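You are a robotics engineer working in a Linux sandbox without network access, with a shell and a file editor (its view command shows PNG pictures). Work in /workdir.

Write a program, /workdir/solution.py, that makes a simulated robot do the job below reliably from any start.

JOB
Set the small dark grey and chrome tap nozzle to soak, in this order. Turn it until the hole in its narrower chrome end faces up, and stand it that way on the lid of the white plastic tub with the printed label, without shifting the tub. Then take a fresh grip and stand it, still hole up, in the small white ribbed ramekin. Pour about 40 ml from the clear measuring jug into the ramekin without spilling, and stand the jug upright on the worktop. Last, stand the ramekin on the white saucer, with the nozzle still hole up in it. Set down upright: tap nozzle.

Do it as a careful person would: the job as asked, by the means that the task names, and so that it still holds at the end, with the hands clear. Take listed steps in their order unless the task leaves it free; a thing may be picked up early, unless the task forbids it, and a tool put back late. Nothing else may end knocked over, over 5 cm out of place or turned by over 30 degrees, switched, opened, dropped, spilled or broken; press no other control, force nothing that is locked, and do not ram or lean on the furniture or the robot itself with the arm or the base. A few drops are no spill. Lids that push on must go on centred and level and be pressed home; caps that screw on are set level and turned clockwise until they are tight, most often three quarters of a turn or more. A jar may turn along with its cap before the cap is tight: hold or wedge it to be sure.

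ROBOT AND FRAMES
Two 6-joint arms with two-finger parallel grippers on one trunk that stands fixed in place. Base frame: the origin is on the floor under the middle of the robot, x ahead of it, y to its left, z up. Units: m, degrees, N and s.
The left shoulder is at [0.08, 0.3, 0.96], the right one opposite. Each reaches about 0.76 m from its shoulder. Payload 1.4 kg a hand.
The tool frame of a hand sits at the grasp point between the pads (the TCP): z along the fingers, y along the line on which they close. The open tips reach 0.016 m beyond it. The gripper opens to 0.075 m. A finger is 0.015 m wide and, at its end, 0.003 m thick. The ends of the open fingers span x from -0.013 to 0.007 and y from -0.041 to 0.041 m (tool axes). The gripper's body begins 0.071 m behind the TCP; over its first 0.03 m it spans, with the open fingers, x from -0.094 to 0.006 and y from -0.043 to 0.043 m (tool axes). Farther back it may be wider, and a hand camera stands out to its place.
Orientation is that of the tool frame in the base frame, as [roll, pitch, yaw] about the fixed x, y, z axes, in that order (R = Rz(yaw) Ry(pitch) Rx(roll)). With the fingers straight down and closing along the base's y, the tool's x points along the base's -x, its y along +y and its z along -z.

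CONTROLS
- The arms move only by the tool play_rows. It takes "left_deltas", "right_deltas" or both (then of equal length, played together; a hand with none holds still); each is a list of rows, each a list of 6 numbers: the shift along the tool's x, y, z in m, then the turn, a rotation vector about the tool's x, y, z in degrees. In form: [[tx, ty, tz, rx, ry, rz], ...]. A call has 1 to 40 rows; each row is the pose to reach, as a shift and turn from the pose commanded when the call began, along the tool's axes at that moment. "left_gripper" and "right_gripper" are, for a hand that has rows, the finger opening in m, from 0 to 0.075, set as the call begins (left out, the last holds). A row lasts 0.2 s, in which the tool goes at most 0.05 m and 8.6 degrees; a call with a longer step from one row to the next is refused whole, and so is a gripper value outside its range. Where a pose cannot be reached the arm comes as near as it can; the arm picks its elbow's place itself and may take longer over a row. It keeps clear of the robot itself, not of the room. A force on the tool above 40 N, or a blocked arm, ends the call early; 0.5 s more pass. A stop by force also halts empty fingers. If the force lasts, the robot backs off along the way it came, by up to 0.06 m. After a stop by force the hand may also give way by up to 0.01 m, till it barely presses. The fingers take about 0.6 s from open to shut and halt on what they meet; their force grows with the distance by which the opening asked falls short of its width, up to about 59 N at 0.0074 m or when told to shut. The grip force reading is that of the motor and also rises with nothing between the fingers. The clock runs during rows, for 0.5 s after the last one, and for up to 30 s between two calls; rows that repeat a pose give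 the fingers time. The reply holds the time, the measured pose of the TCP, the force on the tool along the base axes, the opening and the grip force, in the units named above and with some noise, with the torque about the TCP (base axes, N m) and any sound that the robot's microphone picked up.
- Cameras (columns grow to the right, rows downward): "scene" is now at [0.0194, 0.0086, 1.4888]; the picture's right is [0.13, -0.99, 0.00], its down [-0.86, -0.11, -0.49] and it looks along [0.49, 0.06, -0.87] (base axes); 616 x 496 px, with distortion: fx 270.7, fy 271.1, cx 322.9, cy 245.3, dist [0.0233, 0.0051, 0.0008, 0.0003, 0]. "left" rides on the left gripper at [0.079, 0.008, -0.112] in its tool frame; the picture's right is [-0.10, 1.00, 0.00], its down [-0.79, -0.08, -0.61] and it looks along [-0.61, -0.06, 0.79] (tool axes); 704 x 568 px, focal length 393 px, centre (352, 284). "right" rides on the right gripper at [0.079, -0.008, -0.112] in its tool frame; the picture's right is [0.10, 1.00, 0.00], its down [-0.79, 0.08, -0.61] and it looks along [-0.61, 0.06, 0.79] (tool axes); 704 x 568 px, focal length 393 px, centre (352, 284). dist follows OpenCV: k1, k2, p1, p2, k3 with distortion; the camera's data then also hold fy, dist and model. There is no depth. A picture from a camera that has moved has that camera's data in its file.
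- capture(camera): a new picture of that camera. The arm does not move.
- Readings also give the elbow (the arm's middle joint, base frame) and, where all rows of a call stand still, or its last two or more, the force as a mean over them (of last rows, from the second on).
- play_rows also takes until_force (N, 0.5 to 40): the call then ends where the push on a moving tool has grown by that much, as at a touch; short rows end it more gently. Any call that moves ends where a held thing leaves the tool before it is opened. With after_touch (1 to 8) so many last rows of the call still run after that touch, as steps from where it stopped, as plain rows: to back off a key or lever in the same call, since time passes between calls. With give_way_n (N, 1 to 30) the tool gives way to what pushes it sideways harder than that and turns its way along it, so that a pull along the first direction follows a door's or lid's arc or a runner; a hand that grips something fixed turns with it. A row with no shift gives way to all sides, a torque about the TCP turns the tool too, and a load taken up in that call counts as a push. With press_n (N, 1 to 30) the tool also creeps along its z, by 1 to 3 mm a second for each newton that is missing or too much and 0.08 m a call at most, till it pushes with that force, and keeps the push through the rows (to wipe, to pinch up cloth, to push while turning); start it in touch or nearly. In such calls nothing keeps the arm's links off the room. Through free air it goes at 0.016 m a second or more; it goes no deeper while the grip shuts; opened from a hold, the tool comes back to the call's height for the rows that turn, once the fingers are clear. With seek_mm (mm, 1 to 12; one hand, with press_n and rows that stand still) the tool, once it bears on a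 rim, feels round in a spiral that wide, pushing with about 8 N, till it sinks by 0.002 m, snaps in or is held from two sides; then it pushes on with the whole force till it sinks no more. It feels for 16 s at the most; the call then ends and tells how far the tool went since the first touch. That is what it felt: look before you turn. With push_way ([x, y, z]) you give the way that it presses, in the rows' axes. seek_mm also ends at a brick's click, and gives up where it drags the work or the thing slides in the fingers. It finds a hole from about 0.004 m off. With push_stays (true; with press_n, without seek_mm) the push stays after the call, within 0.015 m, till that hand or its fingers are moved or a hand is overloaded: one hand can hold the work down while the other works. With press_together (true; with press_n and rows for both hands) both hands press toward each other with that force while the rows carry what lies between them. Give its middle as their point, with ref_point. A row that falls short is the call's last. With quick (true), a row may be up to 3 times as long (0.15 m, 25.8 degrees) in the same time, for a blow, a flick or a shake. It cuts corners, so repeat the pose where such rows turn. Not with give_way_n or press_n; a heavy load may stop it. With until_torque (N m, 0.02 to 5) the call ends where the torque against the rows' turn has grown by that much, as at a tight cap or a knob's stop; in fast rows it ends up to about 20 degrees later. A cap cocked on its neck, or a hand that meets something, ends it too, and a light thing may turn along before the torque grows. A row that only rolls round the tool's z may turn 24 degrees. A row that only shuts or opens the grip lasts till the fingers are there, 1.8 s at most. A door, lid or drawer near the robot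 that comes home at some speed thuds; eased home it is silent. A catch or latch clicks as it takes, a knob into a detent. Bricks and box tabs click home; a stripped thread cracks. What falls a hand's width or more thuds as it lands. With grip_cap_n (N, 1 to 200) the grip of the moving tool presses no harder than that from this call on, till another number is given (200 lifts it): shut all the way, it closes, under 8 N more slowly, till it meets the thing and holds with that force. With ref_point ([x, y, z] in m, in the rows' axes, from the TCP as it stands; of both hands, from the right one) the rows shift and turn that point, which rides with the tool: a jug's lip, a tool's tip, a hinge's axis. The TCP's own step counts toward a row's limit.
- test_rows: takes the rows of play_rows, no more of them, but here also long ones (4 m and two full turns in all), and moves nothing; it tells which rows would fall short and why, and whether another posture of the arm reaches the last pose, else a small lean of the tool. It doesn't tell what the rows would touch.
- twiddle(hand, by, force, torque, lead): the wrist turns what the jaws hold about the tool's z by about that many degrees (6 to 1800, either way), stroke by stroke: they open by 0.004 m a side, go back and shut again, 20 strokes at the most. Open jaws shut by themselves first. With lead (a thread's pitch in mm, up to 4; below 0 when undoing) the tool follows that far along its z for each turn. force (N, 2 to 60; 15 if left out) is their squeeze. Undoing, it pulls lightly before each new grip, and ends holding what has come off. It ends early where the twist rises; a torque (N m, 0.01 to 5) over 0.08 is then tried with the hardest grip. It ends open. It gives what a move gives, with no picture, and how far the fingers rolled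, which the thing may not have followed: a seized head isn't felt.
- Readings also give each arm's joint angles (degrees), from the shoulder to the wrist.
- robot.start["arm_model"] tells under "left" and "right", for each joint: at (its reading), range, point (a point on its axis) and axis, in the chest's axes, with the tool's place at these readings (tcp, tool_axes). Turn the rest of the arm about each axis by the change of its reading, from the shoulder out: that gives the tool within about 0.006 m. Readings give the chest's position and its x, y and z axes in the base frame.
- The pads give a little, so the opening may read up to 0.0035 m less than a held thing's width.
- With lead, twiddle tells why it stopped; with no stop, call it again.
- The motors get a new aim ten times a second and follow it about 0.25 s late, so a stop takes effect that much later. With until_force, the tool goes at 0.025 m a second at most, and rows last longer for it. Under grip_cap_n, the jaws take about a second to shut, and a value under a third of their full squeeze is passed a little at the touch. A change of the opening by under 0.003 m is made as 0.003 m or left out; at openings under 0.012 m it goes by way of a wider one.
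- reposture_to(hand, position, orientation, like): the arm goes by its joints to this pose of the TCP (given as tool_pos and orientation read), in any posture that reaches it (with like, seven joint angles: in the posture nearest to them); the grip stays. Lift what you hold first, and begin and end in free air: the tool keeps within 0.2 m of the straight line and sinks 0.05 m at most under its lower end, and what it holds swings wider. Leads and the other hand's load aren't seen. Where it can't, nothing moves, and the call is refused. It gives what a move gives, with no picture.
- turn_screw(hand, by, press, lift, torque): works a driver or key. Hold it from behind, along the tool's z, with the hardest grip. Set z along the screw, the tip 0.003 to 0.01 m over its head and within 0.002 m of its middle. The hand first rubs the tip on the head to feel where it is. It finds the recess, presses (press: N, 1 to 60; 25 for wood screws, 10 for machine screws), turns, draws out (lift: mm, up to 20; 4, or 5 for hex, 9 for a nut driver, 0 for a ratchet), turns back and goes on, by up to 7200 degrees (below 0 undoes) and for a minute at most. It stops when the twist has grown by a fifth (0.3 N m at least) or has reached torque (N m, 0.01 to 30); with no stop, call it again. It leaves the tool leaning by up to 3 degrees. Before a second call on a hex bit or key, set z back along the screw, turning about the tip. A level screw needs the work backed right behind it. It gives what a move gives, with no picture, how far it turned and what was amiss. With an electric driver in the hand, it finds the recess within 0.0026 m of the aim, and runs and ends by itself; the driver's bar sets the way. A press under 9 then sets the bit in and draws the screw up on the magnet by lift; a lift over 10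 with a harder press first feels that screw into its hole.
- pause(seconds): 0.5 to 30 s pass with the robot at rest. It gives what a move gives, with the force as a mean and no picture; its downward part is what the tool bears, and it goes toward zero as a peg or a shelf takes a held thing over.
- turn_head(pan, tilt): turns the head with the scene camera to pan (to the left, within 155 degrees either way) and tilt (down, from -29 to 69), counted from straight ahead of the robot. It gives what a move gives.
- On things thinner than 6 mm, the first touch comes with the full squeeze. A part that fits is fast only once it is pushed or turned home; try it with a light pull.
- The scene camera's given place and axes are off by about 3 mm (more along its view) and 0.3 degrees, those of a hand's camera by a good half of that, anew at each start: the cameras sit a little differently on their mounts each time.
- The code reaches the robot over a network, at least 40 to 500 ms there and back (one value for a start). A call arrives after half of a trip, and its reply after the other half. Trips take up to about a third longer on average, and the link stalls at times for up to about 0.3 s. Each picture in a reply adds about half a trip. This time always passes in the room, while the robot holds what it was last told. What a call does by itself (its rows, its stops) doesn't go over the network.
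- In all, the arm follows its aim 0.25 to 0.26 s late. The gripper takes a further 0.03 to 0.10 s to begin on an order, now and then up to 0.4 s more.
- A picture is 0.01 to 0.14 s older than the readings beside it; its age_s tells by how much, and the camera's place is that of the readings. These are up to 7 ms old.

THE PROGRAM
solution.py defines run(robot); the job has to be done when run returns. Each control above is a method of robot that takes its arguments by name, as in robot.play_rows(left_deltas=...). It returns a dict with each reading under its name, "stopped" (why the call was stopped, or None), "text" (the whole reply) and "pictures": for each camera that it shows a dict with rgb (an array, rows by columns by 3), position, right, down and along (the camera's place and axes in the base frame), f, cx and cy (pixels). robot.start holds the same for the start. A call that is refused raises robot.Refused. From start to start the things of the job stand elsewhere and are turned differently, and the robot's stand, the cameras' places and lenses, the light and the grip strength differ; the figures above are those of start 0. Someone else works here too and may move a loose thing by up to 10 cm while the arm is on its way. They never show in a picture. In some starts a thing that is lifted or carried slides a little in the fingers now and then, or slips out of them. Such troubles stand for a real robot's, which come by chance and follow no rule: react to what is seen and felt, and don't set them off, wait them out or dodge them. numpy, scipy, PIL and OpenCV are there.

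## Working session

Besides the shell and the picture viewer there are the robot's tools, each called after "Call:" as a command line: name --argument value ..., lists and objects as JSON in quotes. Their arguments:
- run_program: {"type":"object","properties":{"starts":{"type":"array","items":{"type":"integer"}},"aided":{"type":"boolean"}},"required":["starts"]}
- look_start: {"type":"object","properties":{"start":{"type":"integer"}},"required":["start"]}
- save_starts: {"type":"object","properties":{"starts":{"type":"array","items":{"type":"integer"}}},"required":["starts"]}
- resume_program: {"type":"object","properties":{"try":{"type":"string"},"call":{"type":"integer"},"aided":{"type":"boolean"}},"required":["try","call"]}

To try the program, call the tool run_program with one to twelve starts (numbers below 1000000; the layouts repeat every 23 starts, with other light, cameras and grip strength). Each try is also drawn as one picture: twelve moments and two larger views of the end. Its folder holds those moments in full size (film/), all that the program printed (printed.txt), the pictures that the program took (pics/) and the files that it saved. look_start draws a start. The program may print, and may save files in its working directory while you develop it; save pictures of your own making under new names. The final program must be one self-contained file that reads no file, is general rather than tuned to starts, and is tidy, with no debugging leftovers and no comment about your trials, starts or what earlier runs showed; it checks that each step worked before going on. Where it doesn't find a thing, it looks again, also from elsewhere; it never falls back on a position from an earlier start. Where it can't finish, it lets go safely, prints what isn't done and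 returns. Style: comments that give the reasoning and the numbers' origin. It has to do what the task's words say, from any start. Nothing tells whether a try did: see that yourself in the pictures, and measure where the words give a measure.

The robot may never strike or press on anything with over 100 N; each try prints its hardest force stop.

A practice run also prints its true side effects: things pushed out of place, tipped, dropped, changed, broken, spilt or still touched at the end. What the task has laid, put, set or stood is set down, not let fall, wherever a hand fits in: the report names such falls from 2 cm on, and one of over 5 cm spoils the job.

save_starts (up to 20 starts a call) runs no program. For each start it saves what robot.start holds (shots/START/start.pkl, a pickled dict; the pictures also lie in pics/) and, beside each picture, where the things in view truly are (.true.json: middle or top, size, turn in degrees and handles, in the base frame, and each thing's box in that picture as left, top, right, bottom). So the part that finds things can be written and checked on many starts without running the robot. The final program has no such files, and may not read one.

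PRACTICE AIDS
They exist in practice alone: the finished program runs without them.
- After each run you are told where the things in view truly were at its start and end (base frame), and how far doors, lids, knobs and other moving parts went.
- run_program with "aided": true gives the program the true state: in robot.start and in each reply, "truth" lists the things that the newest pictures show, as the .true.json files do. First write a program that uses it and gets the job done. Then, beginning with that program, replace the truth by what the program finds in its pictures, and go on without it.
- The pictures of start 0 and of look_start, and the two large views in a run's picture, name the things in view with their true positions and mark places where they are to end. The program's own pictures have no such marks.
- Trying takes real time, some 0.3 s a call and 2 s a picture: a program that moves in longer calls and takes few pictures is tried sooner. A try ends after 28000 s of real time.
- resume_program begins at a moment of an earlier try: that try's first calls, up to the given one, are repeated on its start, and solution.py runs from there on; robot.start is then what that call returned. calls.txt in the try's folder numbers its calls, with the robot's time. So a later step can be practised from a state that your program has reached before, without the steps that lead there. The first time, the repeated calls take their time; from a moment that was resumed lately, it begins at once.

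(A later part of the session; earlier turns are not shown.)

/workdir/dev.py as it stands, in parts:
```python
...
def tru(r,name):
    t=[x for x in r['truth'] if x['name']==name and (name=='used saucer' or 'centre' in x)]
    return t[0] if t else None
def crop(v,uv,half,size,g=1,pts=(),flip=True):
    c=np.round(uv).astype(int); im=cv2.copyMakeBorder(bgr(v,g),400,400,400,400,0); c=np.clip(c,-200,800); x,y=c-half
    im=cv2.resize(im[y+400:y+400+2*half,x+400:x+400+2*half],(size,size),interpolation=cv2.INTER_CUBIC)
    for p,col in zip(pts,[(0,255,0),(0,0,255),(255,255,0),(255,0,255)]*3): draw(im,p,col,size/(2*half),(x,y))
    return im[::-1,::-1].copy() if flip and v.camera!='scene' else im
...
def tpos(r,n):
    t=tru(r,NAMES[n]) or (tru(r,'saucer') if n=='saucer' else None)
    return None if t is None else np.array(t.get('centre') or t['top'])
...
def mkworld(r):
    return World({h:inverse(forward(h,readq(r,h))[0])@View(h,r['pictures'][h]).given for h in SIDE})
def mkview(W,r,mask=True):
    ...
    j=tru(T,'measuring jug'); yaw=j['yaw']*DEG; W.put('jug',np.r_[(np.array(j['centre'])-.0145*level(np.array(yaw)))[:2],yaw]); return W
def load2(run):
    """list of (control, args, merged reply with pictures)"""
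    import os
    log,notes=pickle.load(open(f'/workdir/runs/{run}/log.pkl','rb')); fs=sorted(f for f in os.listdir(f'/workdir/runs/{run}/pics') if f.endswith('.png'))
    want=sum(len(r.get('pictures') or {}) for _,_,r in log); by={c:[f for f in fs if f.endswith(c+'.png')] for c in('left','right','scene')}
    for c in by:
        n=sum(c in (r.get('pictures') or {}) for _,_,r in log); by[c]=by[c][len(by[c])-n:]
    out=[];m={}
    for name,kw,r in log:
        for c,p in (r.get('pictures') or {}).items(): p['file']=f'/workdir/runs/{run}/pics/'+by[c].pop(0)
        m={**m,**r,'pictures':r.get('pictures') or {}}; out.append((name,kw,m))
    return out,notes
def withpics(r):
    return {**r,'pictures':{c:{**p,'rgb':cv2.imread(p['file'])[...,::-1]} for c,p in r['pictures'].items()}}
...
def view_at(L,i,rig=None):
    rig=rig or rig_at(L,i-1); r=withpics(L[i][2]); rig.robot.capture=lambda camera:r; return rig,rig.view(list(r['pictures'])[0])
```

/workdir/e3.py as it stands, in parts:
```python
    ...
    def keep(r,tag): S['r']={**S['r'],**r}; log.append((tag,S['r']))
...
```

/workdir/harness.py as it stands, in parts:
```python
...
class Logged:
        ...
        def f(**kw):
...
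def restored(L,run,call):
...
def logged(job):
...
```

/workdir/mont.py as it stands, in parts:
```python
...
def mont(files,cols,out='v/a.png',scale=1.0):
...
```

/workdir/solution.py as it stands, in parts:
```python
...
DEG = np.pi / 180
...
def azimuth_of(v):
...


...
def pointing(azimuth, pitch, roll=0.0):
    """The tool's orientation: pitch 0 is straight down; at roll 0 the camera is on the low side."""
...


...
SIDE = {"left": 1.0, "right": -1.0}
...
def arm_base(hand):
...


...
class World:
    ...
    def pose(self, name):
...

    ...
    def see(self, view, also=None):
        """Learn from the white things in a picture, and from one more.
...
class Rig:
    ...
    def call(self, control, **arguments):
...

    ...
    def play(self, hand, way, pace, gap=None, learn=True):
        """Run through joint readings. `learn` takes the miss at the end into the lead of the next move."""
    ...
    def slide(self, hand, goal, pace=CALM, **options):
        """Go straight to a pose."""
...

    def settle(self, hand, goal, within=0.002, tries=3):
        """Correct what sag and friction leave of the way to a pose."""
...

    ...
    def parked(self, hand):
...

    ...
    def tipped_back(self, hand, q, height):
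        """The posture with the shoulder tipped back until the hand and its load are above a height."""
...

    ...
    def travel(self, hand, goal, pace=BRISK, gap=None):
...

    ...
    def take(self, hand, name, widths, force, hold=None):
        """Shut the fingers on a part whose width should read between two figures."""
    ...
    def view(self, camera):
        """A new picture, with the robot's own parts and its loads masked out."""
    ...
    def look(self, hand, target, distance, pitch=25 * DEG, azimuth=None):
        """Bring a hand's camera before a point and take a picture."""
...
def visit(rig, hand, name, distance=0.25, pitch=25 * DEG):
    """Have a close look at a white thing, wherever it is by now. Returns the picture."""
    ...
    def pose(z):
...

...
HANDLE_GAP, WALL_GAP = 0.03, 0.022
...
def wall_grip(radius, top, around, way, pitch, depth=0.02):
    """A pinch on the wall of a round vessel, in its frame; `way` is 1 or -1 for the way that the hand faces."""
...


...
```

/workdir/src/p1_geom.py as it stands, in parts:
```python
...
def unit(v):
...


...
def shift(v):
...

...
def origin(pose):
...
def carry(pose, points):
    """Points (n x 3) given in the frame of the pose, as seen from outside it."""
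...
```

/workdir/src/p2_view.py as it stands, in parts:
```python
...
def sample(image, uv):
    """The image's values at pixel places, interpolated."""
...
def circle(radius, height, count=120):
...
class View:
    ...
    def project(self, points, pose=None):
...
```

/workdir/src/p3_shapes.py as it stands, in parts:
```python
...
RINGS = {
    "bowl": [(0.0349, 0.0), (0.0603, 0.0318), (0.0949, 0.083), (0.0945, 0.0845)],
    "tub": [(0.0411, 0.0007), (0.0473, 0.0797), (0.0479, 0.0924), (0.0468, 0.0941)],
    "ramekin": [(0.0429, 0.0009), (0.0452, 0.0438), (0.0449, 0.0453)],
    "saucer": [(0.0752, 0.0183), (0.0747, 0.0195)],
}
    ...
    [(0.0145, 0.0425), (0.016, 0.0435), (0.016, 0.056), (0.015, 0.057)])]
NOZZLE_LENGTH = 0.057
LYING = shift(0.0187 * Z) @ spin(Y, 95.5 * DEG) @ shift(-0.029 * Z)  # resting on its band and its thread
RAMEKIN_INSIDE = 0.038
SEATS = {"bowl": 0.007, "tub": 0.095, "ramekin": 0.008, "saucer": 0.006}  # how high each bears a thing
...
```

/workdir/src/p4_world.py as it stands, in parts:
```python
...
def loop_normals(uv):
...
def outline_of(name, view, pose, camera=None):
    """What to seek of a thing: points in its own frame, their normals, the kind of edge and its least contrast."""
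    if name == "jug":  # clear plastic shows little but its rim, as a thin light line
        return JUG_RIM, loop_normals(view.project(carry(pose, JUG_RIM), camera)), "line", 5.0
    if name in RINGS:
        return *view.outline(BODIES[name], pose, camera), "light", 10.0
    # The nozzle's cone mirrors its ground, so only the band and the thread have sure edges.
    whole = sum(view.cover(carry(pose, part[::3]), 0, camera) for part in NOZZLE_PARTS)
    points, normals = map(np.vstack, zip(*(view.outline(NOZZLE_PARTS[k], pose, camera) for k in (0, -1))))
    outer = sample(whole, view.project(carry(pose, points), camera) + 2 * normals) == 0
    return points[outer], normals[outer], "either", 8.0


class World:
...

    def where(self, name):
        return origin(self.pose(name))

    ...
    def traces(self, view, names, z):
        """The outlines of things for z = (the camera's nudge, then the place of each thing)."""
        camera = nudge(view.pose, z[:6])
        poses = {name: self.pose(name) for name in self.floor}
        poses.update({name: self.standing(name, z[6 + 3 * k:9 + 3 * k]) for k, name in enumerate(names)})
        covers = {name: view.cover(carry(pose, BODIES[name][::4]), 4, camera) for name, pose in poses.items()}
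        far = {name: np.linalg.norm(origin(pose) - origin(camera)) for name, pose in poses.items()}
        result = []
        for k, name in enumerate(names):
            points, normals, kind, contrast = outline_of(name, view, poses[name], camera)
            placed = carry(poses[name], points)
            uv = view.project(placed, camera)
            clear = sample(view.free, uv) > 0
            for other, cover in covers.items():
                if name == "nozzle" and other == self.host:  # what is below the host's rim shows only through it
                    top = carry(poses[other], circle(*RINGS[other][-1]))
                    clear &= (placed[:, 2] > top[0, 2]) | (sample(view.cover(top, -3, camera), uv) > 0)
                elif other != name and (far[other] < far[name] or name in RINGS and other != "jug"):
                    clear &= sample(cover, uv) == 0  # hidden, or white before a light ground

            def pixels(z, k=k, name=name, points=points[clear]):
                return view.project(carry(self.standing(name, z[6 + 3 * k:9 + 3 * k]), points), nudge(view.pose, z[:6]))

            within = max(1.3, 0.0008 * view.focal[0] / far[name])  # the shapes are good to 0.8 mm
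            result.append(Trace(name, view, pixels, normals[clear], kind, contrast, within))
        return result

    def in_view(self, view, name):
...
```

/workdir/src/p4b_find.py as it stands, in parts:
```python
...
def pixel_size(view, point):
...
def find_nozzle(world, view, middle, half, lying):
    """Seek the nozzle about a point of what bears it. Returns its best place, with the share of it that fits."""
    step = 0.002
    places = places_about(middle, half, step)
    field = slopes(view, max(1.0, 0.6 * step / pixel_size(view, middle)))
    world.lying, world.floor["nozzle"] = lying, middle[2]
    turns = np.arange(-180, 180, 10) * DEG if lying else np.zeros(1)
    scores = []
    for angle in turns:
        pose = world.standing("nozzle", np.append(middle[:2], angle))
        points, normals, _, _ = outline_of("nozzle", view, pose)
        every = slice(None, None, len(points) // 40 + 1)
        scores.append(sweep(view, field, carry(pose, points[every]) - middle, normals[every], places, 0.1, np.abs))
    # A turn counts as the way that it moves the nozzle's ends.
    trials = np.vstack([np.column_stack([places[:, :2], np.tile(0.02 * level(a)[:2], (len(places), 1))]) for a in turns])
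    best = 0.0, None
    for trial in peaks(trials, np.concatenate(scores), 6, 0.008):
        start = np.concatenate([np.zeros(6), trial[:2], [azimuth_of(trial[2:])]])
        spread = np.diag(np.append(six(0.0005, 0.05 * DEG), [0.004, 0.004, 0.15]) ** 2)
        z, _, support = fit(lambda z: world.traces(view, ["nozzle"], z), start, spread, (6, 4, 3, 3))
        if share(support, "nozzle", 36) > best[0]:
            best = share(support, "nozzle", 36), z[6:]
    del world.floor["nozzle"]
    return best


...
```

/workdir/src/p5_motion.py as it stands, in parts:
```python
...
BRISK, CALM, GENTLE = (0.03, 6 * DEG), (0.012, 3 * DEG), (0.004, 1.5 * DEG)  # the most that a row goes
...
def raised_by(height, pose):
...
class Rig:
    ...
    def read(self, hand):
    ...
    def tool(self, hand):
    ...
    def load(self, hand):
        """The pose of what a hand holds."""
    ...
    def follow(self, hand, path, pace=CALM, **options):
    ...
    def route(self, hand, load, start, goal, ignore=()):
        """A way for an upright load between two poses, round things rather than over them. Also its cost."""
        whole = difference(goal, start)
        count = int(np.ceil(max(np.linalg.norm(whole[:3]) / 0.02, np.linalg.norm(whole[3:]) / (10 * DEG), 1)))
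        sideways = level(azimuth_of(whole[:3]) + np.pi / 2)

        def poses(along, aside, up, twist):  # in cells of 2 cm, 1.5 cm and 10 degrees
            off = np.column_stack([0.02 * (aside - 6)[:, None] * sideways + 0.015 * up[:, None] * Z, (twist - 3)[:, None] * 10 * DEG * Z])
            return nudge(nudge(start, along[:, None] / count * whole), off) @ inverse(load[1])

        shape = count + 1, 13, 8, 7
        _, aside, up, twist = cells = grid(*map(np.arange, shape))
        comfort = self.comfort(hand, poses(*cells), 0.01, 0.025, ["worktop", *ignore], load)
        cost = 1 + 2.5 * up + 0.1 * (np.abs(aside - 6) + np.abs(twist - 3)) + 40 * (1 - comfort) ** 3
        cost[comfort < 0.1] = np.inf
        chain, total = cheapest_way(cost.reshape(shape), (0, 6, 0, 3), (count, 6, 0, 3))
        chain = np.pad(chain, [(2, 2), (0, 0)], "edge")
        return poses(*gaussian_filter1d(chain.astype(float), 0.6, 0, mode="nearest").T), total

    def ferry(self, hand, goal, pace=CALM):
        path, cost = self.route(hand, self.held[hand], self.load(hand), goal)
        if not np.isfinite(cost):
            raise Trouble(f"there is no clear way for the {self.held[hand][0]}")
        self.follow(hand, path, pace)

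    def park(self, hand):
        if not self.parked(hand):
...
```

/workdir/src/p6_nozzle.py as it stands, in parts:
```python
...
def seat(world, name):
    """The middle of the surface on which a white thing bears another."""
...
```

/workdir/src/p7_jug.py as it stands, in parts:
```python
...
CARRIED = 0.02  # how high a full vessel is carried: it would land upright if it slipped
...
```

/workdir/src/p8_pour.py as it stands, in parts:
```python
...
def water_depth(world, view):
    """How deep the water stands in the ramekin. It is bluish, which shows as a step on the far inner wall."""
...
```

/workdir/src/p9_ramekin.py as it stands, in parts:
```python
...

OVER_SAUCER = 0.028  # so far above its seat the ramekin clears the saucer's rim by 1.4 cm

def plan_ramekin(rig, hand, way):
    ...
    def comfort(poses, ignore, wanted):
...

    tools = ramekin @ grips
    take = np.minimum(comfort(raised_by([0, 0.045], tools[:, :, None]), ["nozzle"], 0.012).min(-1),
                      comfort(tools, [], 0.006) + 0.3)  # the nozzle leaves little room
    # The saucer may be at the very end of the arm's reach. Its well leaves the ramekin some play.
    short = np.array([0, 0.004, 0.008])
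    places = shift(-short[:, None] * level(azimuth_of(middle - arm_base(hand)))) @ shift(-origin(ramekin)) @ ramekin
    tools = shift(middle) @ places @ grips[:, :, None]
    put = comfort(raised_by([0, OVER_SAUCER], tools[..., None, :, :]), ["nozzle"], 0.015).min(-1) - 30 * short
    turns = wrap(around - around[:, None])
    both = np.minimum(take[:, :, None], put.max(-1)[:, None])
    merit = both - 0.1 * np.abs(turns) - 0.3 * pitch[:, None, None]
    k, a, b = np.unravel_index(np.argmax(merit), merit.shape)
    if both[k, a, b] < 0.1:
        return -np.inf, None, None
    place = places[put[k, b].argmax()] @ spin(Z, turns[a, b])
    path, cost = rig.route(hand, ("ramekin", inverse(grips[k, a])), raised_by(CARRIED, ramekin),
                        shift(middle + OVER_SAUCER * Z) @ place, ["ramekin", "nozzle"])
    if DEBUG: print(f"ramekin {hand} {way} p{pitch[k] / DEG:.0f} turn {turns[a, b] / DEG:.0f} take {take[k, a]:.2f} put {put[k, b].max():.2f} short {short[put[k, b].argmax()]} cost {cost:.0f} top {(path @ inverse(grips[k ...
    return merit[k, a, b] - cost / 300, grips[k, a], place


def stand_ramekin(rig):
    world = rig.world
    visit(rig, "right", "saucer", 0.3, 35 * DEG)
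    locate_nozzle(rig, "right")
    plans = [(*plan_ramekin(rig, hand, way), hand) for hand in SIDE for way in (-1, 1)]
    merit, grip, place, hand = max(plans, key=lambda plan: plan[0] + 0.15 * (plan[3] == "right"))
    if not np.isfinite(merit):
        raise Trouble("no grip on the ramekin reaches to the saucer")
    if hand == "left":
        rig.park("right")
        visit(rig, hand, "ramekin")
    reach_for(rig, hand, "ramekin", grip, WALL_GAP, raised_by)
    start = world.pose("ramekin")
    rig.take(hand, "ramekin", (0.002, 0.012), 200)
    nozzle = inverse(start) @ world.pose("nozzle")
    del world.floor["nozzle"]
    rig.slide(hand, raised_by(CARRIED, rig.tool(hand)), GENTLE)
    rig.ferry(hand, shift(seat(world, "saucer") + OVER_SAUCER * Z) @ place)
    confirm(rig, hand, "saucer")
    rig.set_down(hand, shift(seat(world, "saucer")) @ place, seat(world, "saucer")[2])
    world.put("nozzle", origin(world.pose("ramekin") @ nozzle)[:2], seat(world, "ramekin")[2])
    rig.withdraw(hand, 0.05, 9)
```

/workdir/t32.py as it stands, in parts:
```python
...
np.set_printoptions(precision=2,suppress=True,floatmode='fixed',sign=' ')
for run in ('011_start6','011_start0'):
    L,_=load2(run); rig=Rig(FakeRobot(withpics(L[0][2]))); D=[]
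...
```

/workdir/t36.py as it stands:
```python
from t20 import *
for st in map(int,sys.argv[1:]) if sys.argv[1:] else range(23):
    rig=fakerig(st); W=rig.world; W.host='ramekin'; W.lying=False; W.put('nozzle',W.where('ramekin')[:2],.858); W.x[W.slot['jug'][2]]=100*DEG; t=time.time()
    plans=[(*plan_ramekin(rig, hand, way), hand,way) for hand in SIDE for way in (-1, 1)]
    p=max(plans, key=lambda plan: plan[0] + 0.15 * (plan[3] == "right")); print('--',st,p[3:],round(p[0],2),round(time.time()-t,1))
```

```bash
cd /workdir && python3 - <<'E'
s=open('src/p5_motion.py').read()
s=s.replace('0.01, 0.025, ["worktop", *ignore], load)','0.01, 0.03, ["worktop", *ignore], load)').replace("40 * (1 - comfort) ** 3","100 * (1 - comfort) ** 2")
s=s.replace("def ferry(self, hand, goal, pace=CALM):","def ferry(self, hand, goal, ignore=()):").replace("self.load(hand), goal)\n        if not np.isfinite(cost)","self.load(hand), goal, ignore)\n        if not np.isfinite(cost)").replace("self.follow(hand, path, pace)\n\n    def park","self.follow(hand, path)\n\n    def park")
open('src/p5_motion.py','w').write(s)
s=open('src/p9_ramekin.py').read()
s=s.replace("OVER_SAUCER = 0.028  # so far above its seat the ramekin clears the saucer's rim by 1.4 cm","OVER_SAUCER = 0.034  # clears the saucer's rim by 1.4 cm")
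s=s.replace("raised_by([0, OVER_SAUCER], tools[..., None","raised_by([0, 0.028], tools[..., None")
s=s.replace('''raised_by(CARRIED, ramekin),
                        shift(middle + OVER_SAUCER * Z) @ place, ["ramekin", "nozzle"])''','''raised_by(OVER_SAUCER, ramekin),
                           shift(world.where("saucer") + OVER_SAUCER * Z) @ place, ["ramekin", "nozzle", "saucer"])''')
s=s.replace('''raised_by(CARRIED, rig.tool(hand)), GENTLE)
    rig.ferry(hand, shift(seat(world, "saucer") + OVER_SAUCER * Z) @ place)''','''raised_by(OVER_SAUCER, rig.tool(hand)), GENTLE)
    rig.ferry(hand, shift(world.where("saucer") + OVER_SAUCER * Z) @ place, ["saucer"])''')
s=s.replace("cost / 300","cost / 400")
open('src/p9_ramekin.py','w').write(s)
E
python3 t36.py | awk '/^--/{print; next} {print "   "$0}' | cut -c1-120 | grep -v "left.*take -" | sed 's/ramekin //' | head -120
```

```text
   left -1 p57 turn 0 take 1.00 put 1.00 short 0.0 cost 14 top 0.034 room 0.038 ease 16.7
   left 1 p57 turn 0 take 1.00 put 1.00 short 0.0 cost 14 top 0.034 room 0.032 ease 16.3
   right -1 p57 turn 0 take 1.00 put 1.00 short 0.0 cost 107 top 0.106 room 0.020 ease 18.7
   right 1 p57 turn 0 take 1.00 put 1.00 short 0.0 cost 108 top 0.106 room 0.020 ease 16.9
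-- 0 ('left', -1) 0.67 12.8
   left -1 p57 turn 0 take 1.00 put 0.95 short 0.0 cost 8 top 0.034 room 0.039 ease 14.3
   left 1 p57 turn 0 take 1.00 put 0.95 short 0.0 cost 8 top 0.034 room 0.034 ease 14.3
   right -1 p57 turn 0 take 1.00 put 0.66 short 0.004 cost 8 top 0.034 room 0.013 ease 11.7
   right 1 p57 turn 0 take 1.00 put 0.61 short 0.004 cost 11 top 0.034 room 0.015 ease 11.0
-- 1 ('left', 1) 0.63 4.5
   right -1 p53 turn 0 take 1.00 put 1.00 short 0.0 cost 88 top 0.104 room 0.024 ease 15.9
   right 1 p53 turn 0 take 1.00 put 1.00 short 0.0 cost 89 top 0.104 room 0.024 ease 15.0
-- 2 ('right', -1) 0.5 3.5
   left -1 p53 turn 0 take 1.00 put 1.00 short 0.0 cost 44 top 0.034 room 0.013 ease 22.2
   left 1 p53 turn 0 take 1.00 put 1.00 short 0.0 cost 12 top 0.034 room 0.033 ease 15.4
   right -1 p57 turn 0 take 1.00 put 1.00 short 0.0 cost 61 top 0.034 room 0.012 ease 12.3
   right 1 p57 turn 0 take 1.00 put 1.00 short 0.0 cost 91 top 0.034 room 0.013 ease 11.0
-- 3 ('right', -1) 0.55 4.2
   left -1 p57 turn 0 take 0.94 put 0.63 short 0.008 cost 27 top 0.034 room 0.018 ease 13.1
   left 1 p57 turn 0 take 1.00 put 0.63 short 0.008 cost 15 top 0.034 room 0.024 ease 13.1
   right -1 p48 turn 0 take 1.00 put 1.00 short 0.0 cost 63 top 0.089 room 0.023 ease 17.0
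   right 1 p48 turn 0 take 1.00 put 1.00 short 0.0 cost 64 top 0.089 room 0.022 ease 15.8
-- 4 ('right', -1) 0.59 3.8
   right -1 p53 turn 0 take 1.00 put 1.00 short 0.0 cost 86 top 0.104 room 0.024 ease 16.7
   right 1 p53 turn -39 take 1.00 put 1.00 short 0.0 cost 43 top 0.034 room 0.013 ease 25.2
-- 5 ('right', 1) 0.55 2.2
   right -1 p53 turn 0 take 1.00 put 1.00 short 0.0 cost 13 top 0.034 room 0.033 ease 15.3
   right 1 p53 turn 0 take 1.00 put 1.00 short 0.0 cost 13 top 0.034 room 0.020 ease 21.9
-- 6 ('right', -1) 0.69 1.7
   right -1 p57 turn 0 take 1.00 put 1.00 short 0.0 cost 22 top 0.034 room 0.025 ease 15.6
   right 1 p57 turn 0 take 1.00 put 1.00 short 0.0 cost 28 top 0.034 room 0.021 ease 15.2
-- 7 ('right', -1) 0.65 4.9
   left -1 p48 turn 0 take 1.00 put 1.00 short 0.0 cost 9 top 0.034 room 0.032 ease 16.6
   left 1 p48 turn 0 take 1.00 put 1.00 short 0.0 cost 9 top 0.034 room 0.032 ease 17.7
   right -1 p48 turn 0 take 1.00 put 1.00 short 0.0 cost 9 top 0.034 room 0.032 ease 15.2
   right 1 p40 turn 12 take 1.00 put 1.00 short 0.0 cost 13 top 0.034 room 0.024 ease 16.2
-- 8 ('right', 1) 0.74 4.3
   left -1 p48 turn 0 take 1.00 put 1.00 short 0.0 cost 8 top 0.034 room 0.044 ease 17.7
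   left 1 p48 turn 0 take 1.00 put 1.00 short 0.0 cost 8 top 0.034 room 0.044 ease 16.5
   right -1 p53 turn 0 take 1.00 put 1.00 short 0.0 cost 8 top 0.034 room 0.044 ease 16.0
   right 1 p48 turn 0 take 1.00 put 1.00 short 0.0 cost 9 top 0.034 room 0.017 ease 14.9
-- 9 ('right', 1) 0.72 3.7
   left -1 p57 turn 0 take 1.00 put 1.00 short 0.0 cost 18 top 0.034 room 0.024 ease 15.2
   left 1 p57 turn 0 take 1.00 put 1.00 short 0.0 cost 18 top 0.034 room 0.024 ease 16.3
   right -1 p53 turn 0 take 1.00 put 1.00 short 0.0 cost 96 top 0.091 room 0.017 ease 14.2
   right 1 p53 turn 18 take 1.00 put 1.00 short 0.0 cost 95 top 0.034 room 0.014 ease 9.4
-- 10 ('left', 1) 0.66 5.1
   right -1 p57 turn 0 take 1.00 put 0.76 short 0.008 cost 132 top 0.119 room 0.018 ease 14.6
   right 1 p57 turn 0 take 1.00 put 0.76 short 0.008 cost 133 top 0.121 room 0.016 ease 15.3
-- 11 ('right', -1) 0.13 3.8
   right -1 p57 turn 0 take 1.00 put 1.00 short 0.0 cost 95 top 0.106 room 0.022 ease 16.7
   right 1 p57 turn 0 take 1.00 put 1.00 short 0.0 cost 99 top 0.106 room 0.021 ease 16.7
-- 12 ('right', -1) 0.46 4.1
   left -1 p57 turn 0 take 1.00 put 0.95 short 0.0 cost 8 top 0.034 room 0.093 ease 14.3
   left 1 p57 turn 0 take 1.00 put 0.95 short 0.0 cost 8 top 0.034 room 0.079 ease 14.3
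   right -1 p57 turn 0 take 1.00 put 0.81 short 0.004 cost 9 top 0.034 room 0.016 ease 14.0
   right 1 p57 turn 0 take 1.00 put 0.78 short 0.004 cost 11 top 0.034 room 0.015 ease 13.5
-- 13 ('right', -1) 0.49 2.7
   right -1 p48 turn 0 take 1.00 put 1.00 short 0.0 cost 63 top 0.089 room 0.018 ease 19.3
   right 1 p48 turn 30 take 1.00 put 1.00 short 0.0 cost 65 top 0.076 room 0.015 ease 18.4
-- 14 ('right', -1) 0.59 2.6
   right -1 p53 turn 0 take 1.00 put 1.00 short 0.0 cost 101 top 0.104 room 0.018 ease 16.4
   right 1 p53 turn 0 take 1.00 put 1.00 short 0.0 cost 88 top 0.091 room 0.018 ease 14.8
-- 15 ('right', 1) 0.5 3.3
   left -1 p57 turn -9 take 1.00 put 1.00 short 0.0 cost 14 top 0.034 room 0.020 ease 16.4
   left 1 p57 turn 0 take 1.00 put 1.00 short 0.0 cost 11 top 0.034 room 0.027 ease 17.3
   right -1 p57 turn 0 take 1.00 put 0.93 short 0.0 cost 184 top 0.109 room 0.014 ease 11.5
   right 1 p57 turn 15 take 1.00 put 1.00 short 0.0 cost 165 top 0.109 room 0.015 ease 10.6
-- 16 ('left', 1) 0.67 4.4
   right -1 p60 turn 0 take 0.46 put 0.48 short 0.004 cost 29 top 0.034 room 0.009 ease 9.5
   right 1 p60 turn 0 take 0.46 put 0.35 short 0.004 cost 37 top 0.059 room 0.009 ease 7.0
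-- 17 ('right', -1) 0.07 4.2
   left -1 p48 turn 0 take 1.00 put 1.00 short 0.0 cost 9 top 0.034 room 0.063 ease 17.7
   left 1 p48 turn 0 take 1.00 put 1.00 short 0.0 cost 9 top 0.034 room 0.054 ease 16.5
   right -1 p48 turn 0 take 1.00 put 1.00 short 0.0 cost 68 top 0.089 room 0.015 ease 16.5
   right 1 p48 turn 0 take 1.00 put 1.00 short 0.0 cost 61 top 0.076 room 0.015 ease 15.0
-- 18 ('right', 1) 0.6 4.9
   right -1 p60 turn 0 take 0.46 put 0.47 short 0.0 cost 237 top 0.121 room 0.013 ease 10.2
   right 1 p57 turn 9 take 0.83 put 0.49 short 0.004 cost 235 top 0.106 room 0.008 ease 8.8
-- 19 ('right', 1) -0.41 2.1
   left -1 p57 turn 0 take 1.00 put 0.71 short 0.008 cost 11 top 0.034 room 0.064 ease 14.2
   left 1 p57 turn 0 take 1.00 put 0.71 short 0.008 cost 11 top 0.034 room 0.051 ease 14.2
   right -1 p40 turn 0 take 1.00 put 1.00 short 0.0 cost 12 top 0.034 room 0.025 ease 16.3
   right 1 p40 turn 0 take 1.00 put 1.00 short 0.0 cost 12 top 0.034 room 0.041 ease 15.4
-- 20 ('right', -1) 0.76 4.2
   left -1 p57 turn 0 take 1.00 put 1.00 short 0.0 cost 27 top 0.034 room 0.018 ease 23.9
   left 1 p57 turn 0 take 1.00 put 1.00 short 0.0 cost 12 top 0.034 room 0.030 ease 15.7
   right -1 p40 turn 0 take 1.00 put 1.00 short 0.0 cost 11 top 0.034 room 0.031 ease 16.3
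   right 1 p40 turn 0 take 1.00 put 1.00 short 0.0 cost 11 top 0.034 room 0.047 ease 18.2
-- 21 ('right', -1) 0.76 4.2
   right -1 p57 turn 0 take 1.00 put 1.00 short 0.0 cost 13 top 0.034 room 0.032 ease 15.7
   right 1 p57 turn 0 take 1.00 put 1.00 short 0.0 cost 14 top 0.034 room 0.034 ease 15.2
-- 22 ('right', -1) 0.67 2.1
```

```bash
cd /workdir && sed -i 's/key=lambda plan: plan\[0\] + 0.15 \* (plan\[3\] == "right"))/key=lambda plan: plan[0] + 0.05 * (plan[3] == "right"))/' src/p9_ramekin.py && tail -2 runs/012_start0/calls.txt && cat > e8.py <<'E'
def job(L):
    t=L.start['time']; run,call=('012_start6',123) if abs(t-265.1)<3 else ('012_start0',153)
    rig=restored(L,run,call); W=rig.world; print(run,t)
    v=rig.view('right'); W.see(v); print('depth',water_depth(W,v))
    for d,p in ((.22,20),(.2,0),(.25,-15)):
        v=visit(rig,'right','ramekin',d,p*DEG); print(d,p,'depth',water_depth(W,v),SHOW('nozzle'))
    global locate_nozzle
    locate_nozzle=lambda *a:None
    stand_ramekin(rig); print(SHOW('ramekin','nozzle','saucer'))
    h=[h for h in SIDE if not rig.parked(h)][0]
    for d,p in ((.22,20),(.2,0)):
        v=rig.look(h,W.where('ramekin')+.04*Z,d,p*DEG); print(W.see(v,'nozzle'),SHOW('ramekin','nozzle'))
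    # calibration: empty the ramekin on the worktop
    for way in (-1,1):
        around=np.arange(-180,180,3)*DEG; g=wall_grip(.042,.046,around,way,57*DEG,.015); c=rig.comfort(h,W.pose('ramekin')@g,WALL_GAP,.012,['ramekin','nozzle'])
        if c.max()>.5: break
    g=g[c.argmax()]; T=W.pose('ramekin')@g; rig.travel(h,raised_by(.04,T),gap=WALL_GAP); rig.slide(h,T,GENTLE); rig.settle(h,T)
    rig.take(h,'ramekin',(0,.02),200); W.floor.pop('nozzle',0)
    rig.slide(h,raised_by(.03,rig.tool(h))); q=rig.tipped_back(h,rig.q(h),1.03); 
    goal=shift([.5,.12,1.05])@pointing(azimuth_of(np.array([.5,.12,0])-arm_base(h)),57*DEG); rig.slide(h,shift([-.08,0,.14])@rig.tool(h)); rig.slide(h,goal)
    q=rig.q(h)
    for s in (1,-1):
        try:
            a=q.copy(); a[5]=s*115*DEG; a[3]-=25*DEG; rig.play(h,np.linspace(rig.q(h),a,20),CALM)
        except Trouble as e: print(e)
        rig.call('pause',seconds=6); print(SHOW('ramekin'))
    rig.view('scene'); print(SHOW('ramekin'))
run=logged(job)
E
cat src/p*.py harness.py e8.py > solution.py; ls runs/012_start6 runs/012_start0; head -3 runs/012_start0/calls.txt
```

```text
153 350.3 s play_rows
154 350.6 s capture
runs/012_start0:
calls.txt
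film
film.png
log.pkl
pics
printed.txt
solution.py

runs/012_start6:
calls.txt
film
film.png
log.pkl
pics
printed.txt
solution.py
1 3.0 s play_rows
2 7.4 s play_rows
3 10.4 s play_rows
```

Call:
resume_program --try "012_start6" --call 123 --aided true

```text
start 6: the program ran to its end; ended at 397 s after 46 calls; force stops 0; side effects: ramekin tipped; spilled 93 ml or g; ramekin is still touched; something was spilt; picture: runs/013_start6/film.png
truly, at the start (base frame, m): tap nozzle middle [0.555, -0.302, 0.876], turned 159.0 degrees; tub lid middle [0.453, -0.133, 0.936], turned -89.0 degrees; ramekin top [0.456, 0.061, 0.858], turned 51.0 degrees; measuring jug middle [0.48, 0.291, 0.922], turned 107.0 degrees; ramekin middle [0.456, 0.061, 0.873], turned 51.0 degrees; right worktop top [0.72, -0.15, 0.85], turned -90.0 degrees; used saucer top [0.66, -0.096, 0.856], turned 7.0 degrees; scouring paste tub middle [0.453, -0.133, 0.896], turned -89.0 degrees; noodle bowl middle [0.55, -0.3, 0.892], turned -90.0 degrees; top drawer middle [0.674, 0.25, 0.734], slid to 0.0 (shut 0.0, open 0.575); teaspoon middle [0.685, 0.205, 0.857], turned -68.0 degrees; saucer middle [0.66, -0.096, 0.86], turned 7.0 degrees; tumbler middle [0.715, 0.325, 0.896], turned -90.0 degrees; mug middle [0.695, 0.42, 0.897], turned 145.0 degrees; left food cupboard door middle [0.429, -0.251, 0.486], turned to 0.0 degrees (shut 0.0, open 108.0); sink plug middle [0.688, 0.533, 0.865], turned -90.0 degrees
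truly, at the end (base frame, m): tap nozzle middle [0.532, 0.052, 0.868], turned -175.0 degrees; tub lid middle [0.453, -0.133, 0.936], turned -89.0 degrees; ramekin top [0.6, 0.144, 1.245], turned 37.0 degrees; measuring jug middle [0.491, 0.295, 0.922], turned 106.0 degrees; ramekin middle [0.585, 0.146, 1.243], turned 37.0 degrees; teaspoon middle [0.685, 0.205, 0.857], turned -68.0 degrees; tumbler middle [0.715, 0.325, 0.896], turned -90.0 degrees; saucer middle [0.659, -0.096, 0.86], turned 7.0 degrees; scouring paste tub middle [0.453, -0.133, 0.896], turned -89.0 degrees; mug middle [0.695, 0.42, 0.897], turned 145.0 degrees
truly, parts that move: top drawer slides from 0 (shut) to 575 (open) mm: 0 at the start, 0 to 0 on the way, 0 at the end; left food cupboard door turns from 0 (shut) to 108 (open) degrees: 0 at the start, 0 to 0 on the way, 0 at the end; kettle switch turns from 0 (shut) to 14 (open) degrees: 0 at the start, 0 to 0 on the way, 0 at the end; kettle lid turns from 0 (shut) to 82 (open) degrees: -0 at the start, -0 to -0 on the way, -0 at the end; electric pot heat dial turns from 210 (shut) to 0 (open) degrees: 210 at the start, 210 to 210 on the way, 210 at the end; second drawer slides from 0 (shut) to 575 (open) mm: 0 at the start, 0 to 0 on the way, 0 at the end; kitchen scale tare button slides from 0 (shut) to 2 (open) mm: -0 at the start, -0 to -0 on the way, -0 at the end
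123 012_start6 265.1
124 depth 0.02775000000000003
126 0.22 20 depth 0.028000000000000032 nozzle:[0.46, 0.065, 0.887] y-49 t0
128 0.2 0 depth 0.028000000000000032 nozzle:[0.46, 0.065, 0.887] y-49 t0
130 0.25 -15 depth 0.028000000000000032 nozzle:[0.46, 0.065, 0.887] y-49 t0
132 ramekin right -1 p53 turn -15 take 1.00 put 1.00 short 0.0 cost 13 top 0.034 room 0.020 ease 22.4
132 ramekin right 1 p53 turn 0 take 1.00 put 1.00 short 0.0 cost 13 top 0.034 room 0.022 ease 22.6
134   confirm right {'ramekin': True} [ 0.002  -0.0086]
136   at [ 0.26   -0.9754 -0.6575] [-0.0831  0.0583 -0.0358] [0.4534 0.0632 0.85  ] ramekin:[0.456, 0.061, 0.873] y51 t0
137 gap 0.0076 ramekin:[0.455, 0.06, 0.873] y51 t0
140   confirm right {'saucer': True} [ 0.1413 -0.0694]
146    press [ 1.4056  1.3887 -0.0964] 1.5
147    press [ 1.5072  1.4777 -0.0379] -0.1
149 stood [ 0.6595 -0.092   0.856 ] 0.3847158719500188 ramekin:[0.66, -0.096, 0.879] y51 t0
150 ramekin:[0.66, -0.096, 0.879] y51 t0 nozzle:[0.664, -0.092, 0.893] y-48 t0 saucer:[0.66, -0.096, 0.86] y7 t0
152 {'saucer': True, 'ramekin': True, 'nozzle': False} ramekin:[0.66, -0.096, 0.879] y51 t0 nozzle:[0.664, -0.092, 0.893] y-48 t0
154 {'saucer': True, 'ramekin': True, 'nozzle': False} ramekin:[0.66, -0.096, 0.879] y51 t0 nozzle:[0.664, -0.092, 0.893] y-48 t0
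158 gap 0.0084 ramekin:[0.659, -0.095, 0.88] y49 t2
164 ramekin:[0.507, 0.222, 1.175] y-15 t110
168 ramekin:[0.585, 0.146, 1.243] y37 t98
169 ramekin:[0.585, 0.146, 1.243] y37 t98
```

```bash
cd /workdir && ls runs/013_start6/pics | head -30; cat > t38.py <<'E'
from dev import *
import os
fs=sorted(f for f in os.listdir('runs/013_start6/pics') if f.endswith('right.png'))[-9:]
mont([(255*(cv2.imread('runs/013_start6/pics/'+f)[::-1,::-1]/255.)**.8).astype(np.uint8) for f in fs],3,scale=.75)
E
python3 t38.py
```

```text
154_right.json
154_right.png
156_right.json
156_right.png
158_right.json
158_right.png
160_right.json
160_right.png
162_right.json
162_right.png
165_right.json
165_right.png
172_right.json
172_right.png
185_right.json
185_right.png
187_right.json
187_right.png
205_scene.json
205_scene.png
```

View /workdir/v/a.png

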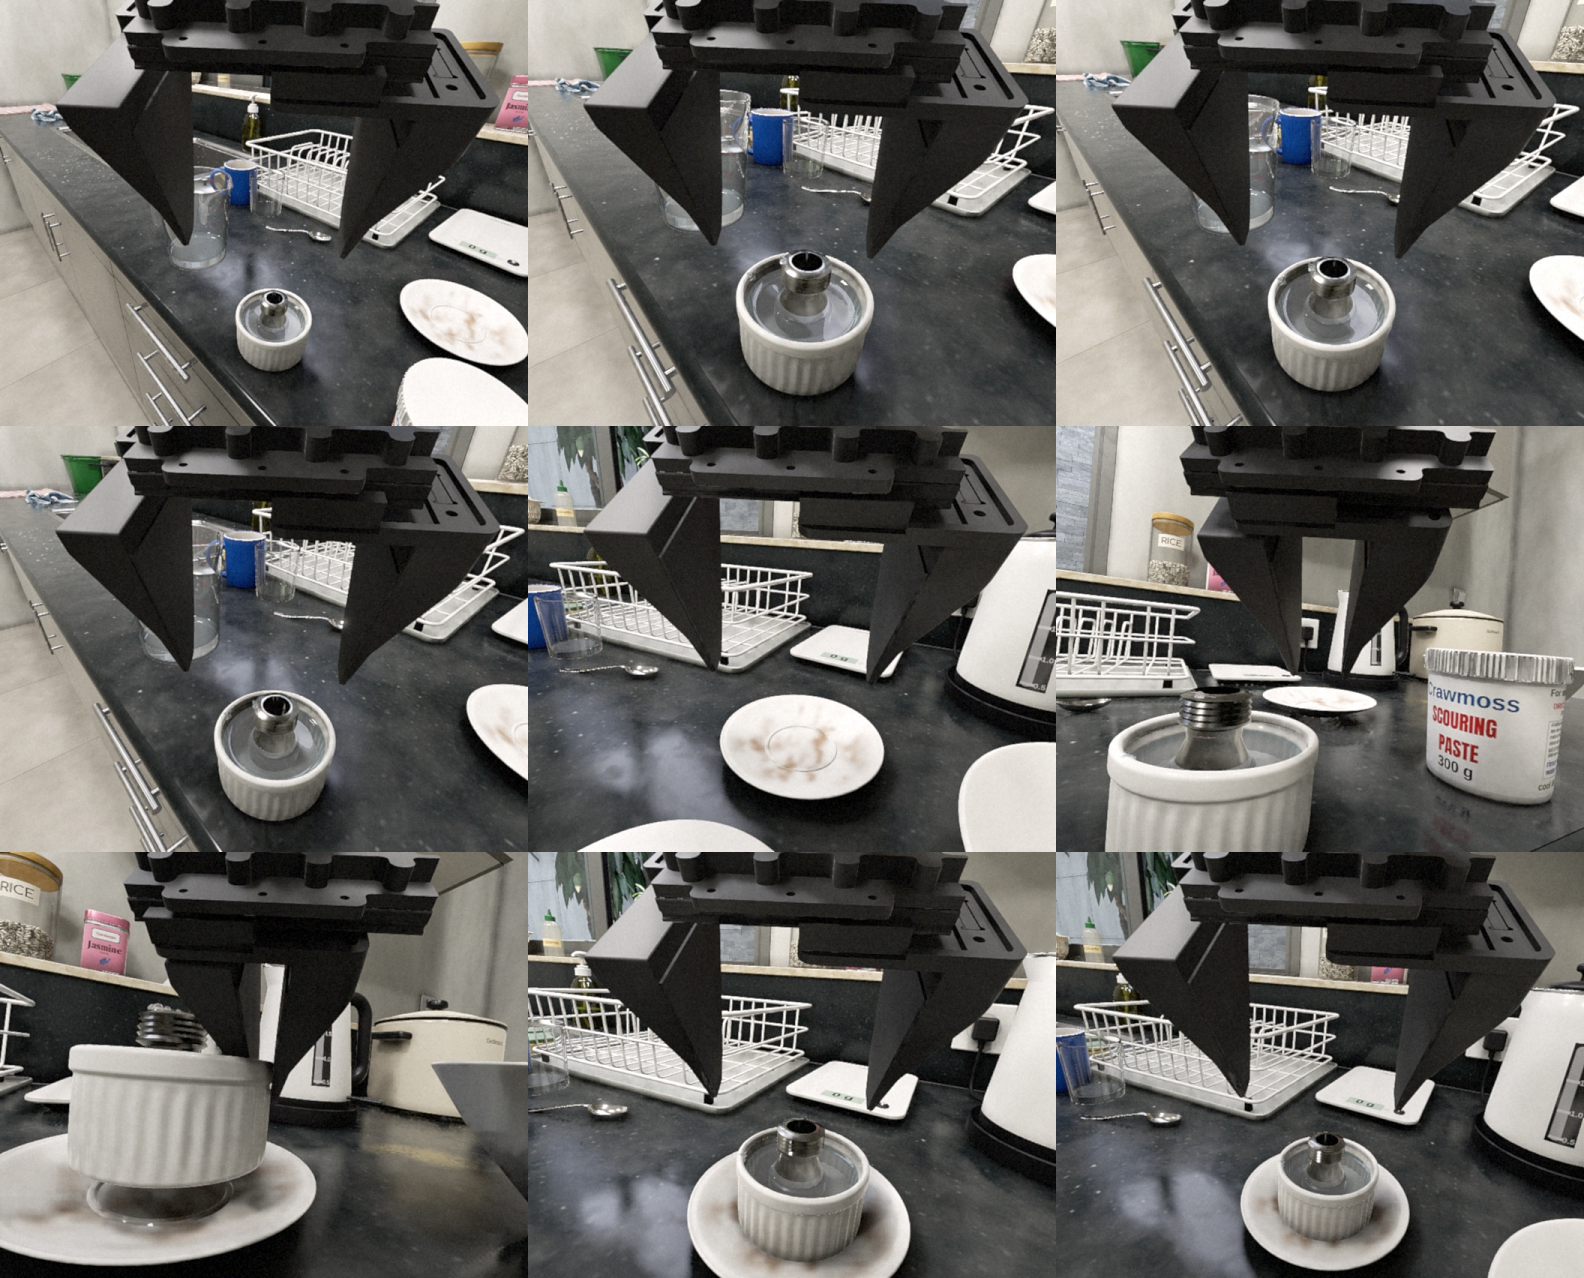

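```bash
cd /workdir && python3 - <<'E'
s=open('dev.py').read()
old=s[s.index('def load2'):s.index('def withpics')]
new='''def load2(run):
    """list of (control, args, merged reply with pictures)"""
    import os
    log,notes=pickle.load(open(f'/workdir/runs/{run}/log.pkl','rb')); fs=sorted((f for f in os.listdir(f'/workdir/runs/{run}/pics') if f.endswith('.png')),key=lambda f:int(f.split('_')[0]))
    by={c:[f for f in fs if f.endswith(c+'.png')] for c in('left','right','scene')}
    for _,_,r in log[::-1]:
        for c,p in (r.get('pictures') or {}).items(): p['file']=f'/workdir/runs/{run}/pics/'+by[c].pop() if by[c] else None
    for c,p in log[0][2]['pictures'].items(): p['file']=p['file'] or '/workdir/start0/pics/000_%s.png'%c
    out=[];m={}
    for name,kw,r in log:
        m={**m,**r,'pictures':r.get('pictures') or {}}; out.append((name,kw,m))
    return out,notes
'''
open('dev.py','w').write(s.replace(old,new))
E
cat > t39.py <<'E'
from dev import *
import os
ims=[];keep=[]
for run in ['010_start0','010_start1','011_start0','011_start6','012_start0','012_start6','013_start6']:
    L,_=load2(run); last=-9
    for i,(n,kw,r) in enumerate(L):
        if n!='capture' or kw['camera']=='scene' or not r['pictures'][kw['camera']]['file']: continue
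        t=tru(r,'tap nozzle')
        if not t or t['tilt']>10: continue
        rig,v=view_at(L,i); W=rig.world
        if 'nozzle' not in W.floor or W.lying: continue
        W.see(v); c=W.where('nozzle')+.057*Z; uv=v.project(c[None])[0]
        if not sample(v.free,uv[None])[0] or (keep and np.linalg.norm(origin(v.pose)-keep[-1][2])<.01 and i%8): continue
        keep.append((run,i,origin(v.pose)))
        im=crop(v,uv,int(.04/pixel_size(v,c)),220,.8,[v.project(c+circle(.011,0,8))]); cv2.putText(im,f'{run[1:3]}.{run[9:]}:{i}',(4,18),0,.6,(0,255,0),2); ims.append(im)
mont(ims,7); pickle.dump([k[:2] for k in keep],open('holeviews.pkl','wb')); print(len(ims))
E
python3 t39.py
```

```text
28
```

View /workdir/v/a.png

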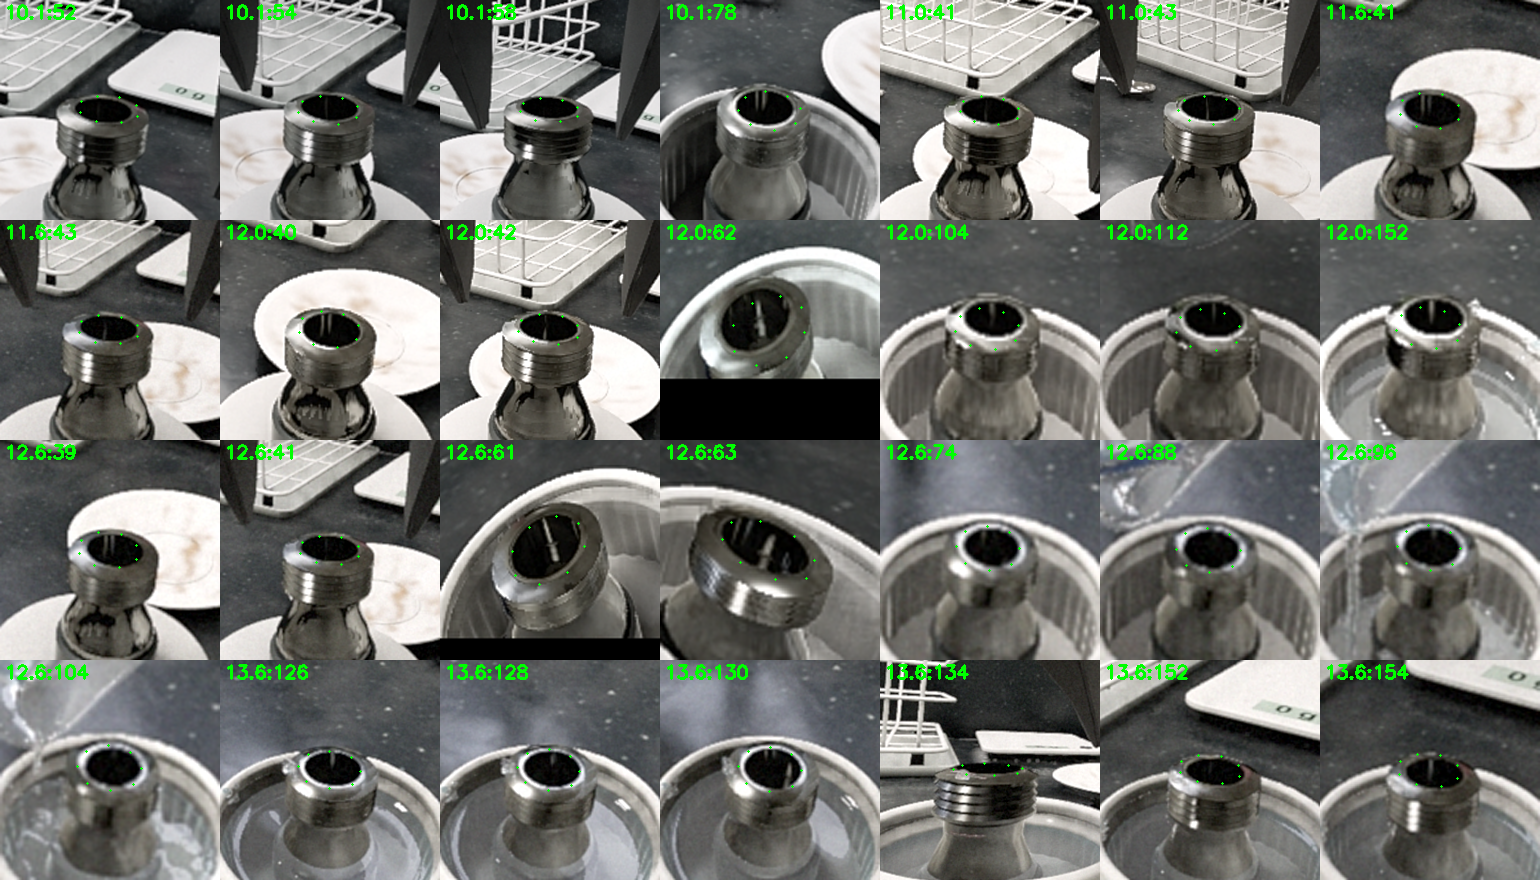

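```bash
cd /workdir && python3 - <<'E'
s=open('src/p3_shapes.py').read()
s=s.replace("NOZZLE_LENGTH = 0.057\n","NOZZLE_LENGTH = 0.057\nHOLE = circle(0.0104, NOZZLE_LENGTH, 40)\n")
open('src/p3_shapes.py','w').write(s)
s=open('src/p4_world.py').read()
s=s.replace('''    if name in RINGS:
        return *view.outline''','''    if name == "hole":
        return HOLE, -loop_normals(view.project(carry(pose, HOLE), camera)), "dark", 10.0
    if name in RINGS:
        return *view.outline''')
s=s.replace('''    def where(self, name):''','''    def feature(self, name):
        """What a thing is known by. Standing in the ramekin, the nozzle shows little but its black hole."""
        return "hole" if name == "nozzle" and self.host == "ramekin" and not self.lying else name

    def where(self, name):''')
s=s.replace("outline_of(name, view, poses[name], camera)","outline_of(self.feature(name), view, poses[name], camera)")
open('src/p4_world.py','w').write(s)
s=open('src/p4b_find.py').read()
s=s.replace('outline_of("nozzle", view, pose)','outline_of(world.feature("nozzle"), view, pose)')
open('src/p4b_find.py','w').write(s)
E
cat > t40.py <<'E'
from dev import *
for run,i in pickle.load(open('holeviews.pkl','rb'))+[('012_start6',36),('012_start6',37),('012_start0',38),('012_start0',39)]:
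    L,_=load2(run)
    if L[i][0]!='capture': continue
    rig,v=view_at(L,i); W=rig.world
    if not W.in_view(v,'ramekin'): continue
    was=W.host; W.see(v); W.host='ramekin'; c=W.where('ramekin'); t=tpos(L[i][2],'nozzle'); tr=tpos(L[i][2],'ramekin')
    out=[find_nozzle(W,v,seat(W,'ramekin'),.02,ly) for ly in (False,True)]
    print(run,i,was,'elev %.0f'%(np.arcsin(unit(origin(v.pose)-c)[2])/DEG),[round(o[0],2) for o in out],((out[0][1][:2]-c[:2])*1e3).round(1) if out[0][1] is not None else None,((t-tr)[:2]*1e3).round() if tr is not None else None)
E
python3 t40.py
```

```text
010_start1 52 tub elev 44 [0.3, 0.39] [ 7.  23.8] [  16. -131.]
010_start1 54 tub elev 44 [0.28, 0.45] [ 4.7 11.5] [  16. -131.]
010_start1 58 tub elev 43 [0.3, 0.6] [ 2. -2.] [  16. -131.]
010_start1 78 ramekin elev 50 [1.0, 0.52] [3.4 4.4] [3. 4.]
011_start0 41 tub elev 42 [0.28, 0.54] [ 14.5 -14.5] [  64. -168.]
011_start0 43 tub elev 41 [0.3, 0.57] [-13.6   7.7] [  64. -168.]
011_start6 41 tub elev 42 [0.33, 0.44] [-18.7   4.6] [  -1. -194.]
011_start6 43 tub elev 38 [0.3, 0.74] [  4.8 -10.9] [  -1. -194.]
012_start0 40 tub elev 47 [0.3, 0.42] [18.  10.4] [  64. -170.]
012_start0 42 tub elev 43 [0.35, 0.53] [ 14.3 -11. ] [  64. -170.]
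012_start0 62 ramekin elev 58 [0.93, 0.57] [6.1 6.6] [6. 7.]
012_start0 104 ramekin elev 45 [1.0, 0.64] [6.2 7.4] [6. 7.]
012_start0 112 ramekin elev 45 [1.0, 0.58] [6.4 7.5] [6. 7.]
012_start0 152 ramekin elev 45 [1.0, 0.64] [6.4 7.6] [6. 7.]
012_start6 39 tub elev 42 [0.33, 0.39] [11.6  7.3] [   0. -196.]
012_start6 41 tub elev 38 [0.33, 0.61] [  4.9 -10.8] [   0. -196.]
012_start6 61 ramekin elev 57 [0.9, 0.49] [4.  3.7] [4. 4.]
012_start6 63 ramekin elev 47 [0.7, 0.53] [3.8 3.3] [4. 4.]
012_start6 74 ramekin elev 50 [0.75, 0.62] [ -8.8 -10.4] [4. 4.]
012_start6 88 ramekin elev 50 [0.6, 0.58] [4.5 4.5] [4. 4.]
012_start6 96 ramekin elev 50 [0.65, 0.58] [4.1 4.4] [4. 4.]
012_start6 104 ramekin elev 50 [0.57, 0.6] [4.4 4.4] [4. 4.]
013_start6 126 ramekin elev 50 [0.9, 0.64] [4.3 4.1] [4. 4.]
013_start6 128 ramekin elev 51 [0.75, 0.53] [4.3 4.1] [4. 4.]
013_start6 130 ramekin elev 54 [0.9, 0.67] [4.1 3.9] [4. 4.]
013_start6 134 ramekin elev 32 [0.97, 0.69] [5.1 3.8] [4. 4.]
013_start6 152 ramekin elev 41 [1.0, 0.56] [4.3 4.2] [4. 4.]
013_start6 154 ramekin elev 42 [0.95, 0.5] [3.3 4.3] [4. 4.]
012_start6 37 tub elev 51 [0.28, 0.5] [-6.8 10.6] [   0. -196.]
012_start0 38 tub elev 51 [0.3, 0.51] [17.1 22.5] [  64. -170.]
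```

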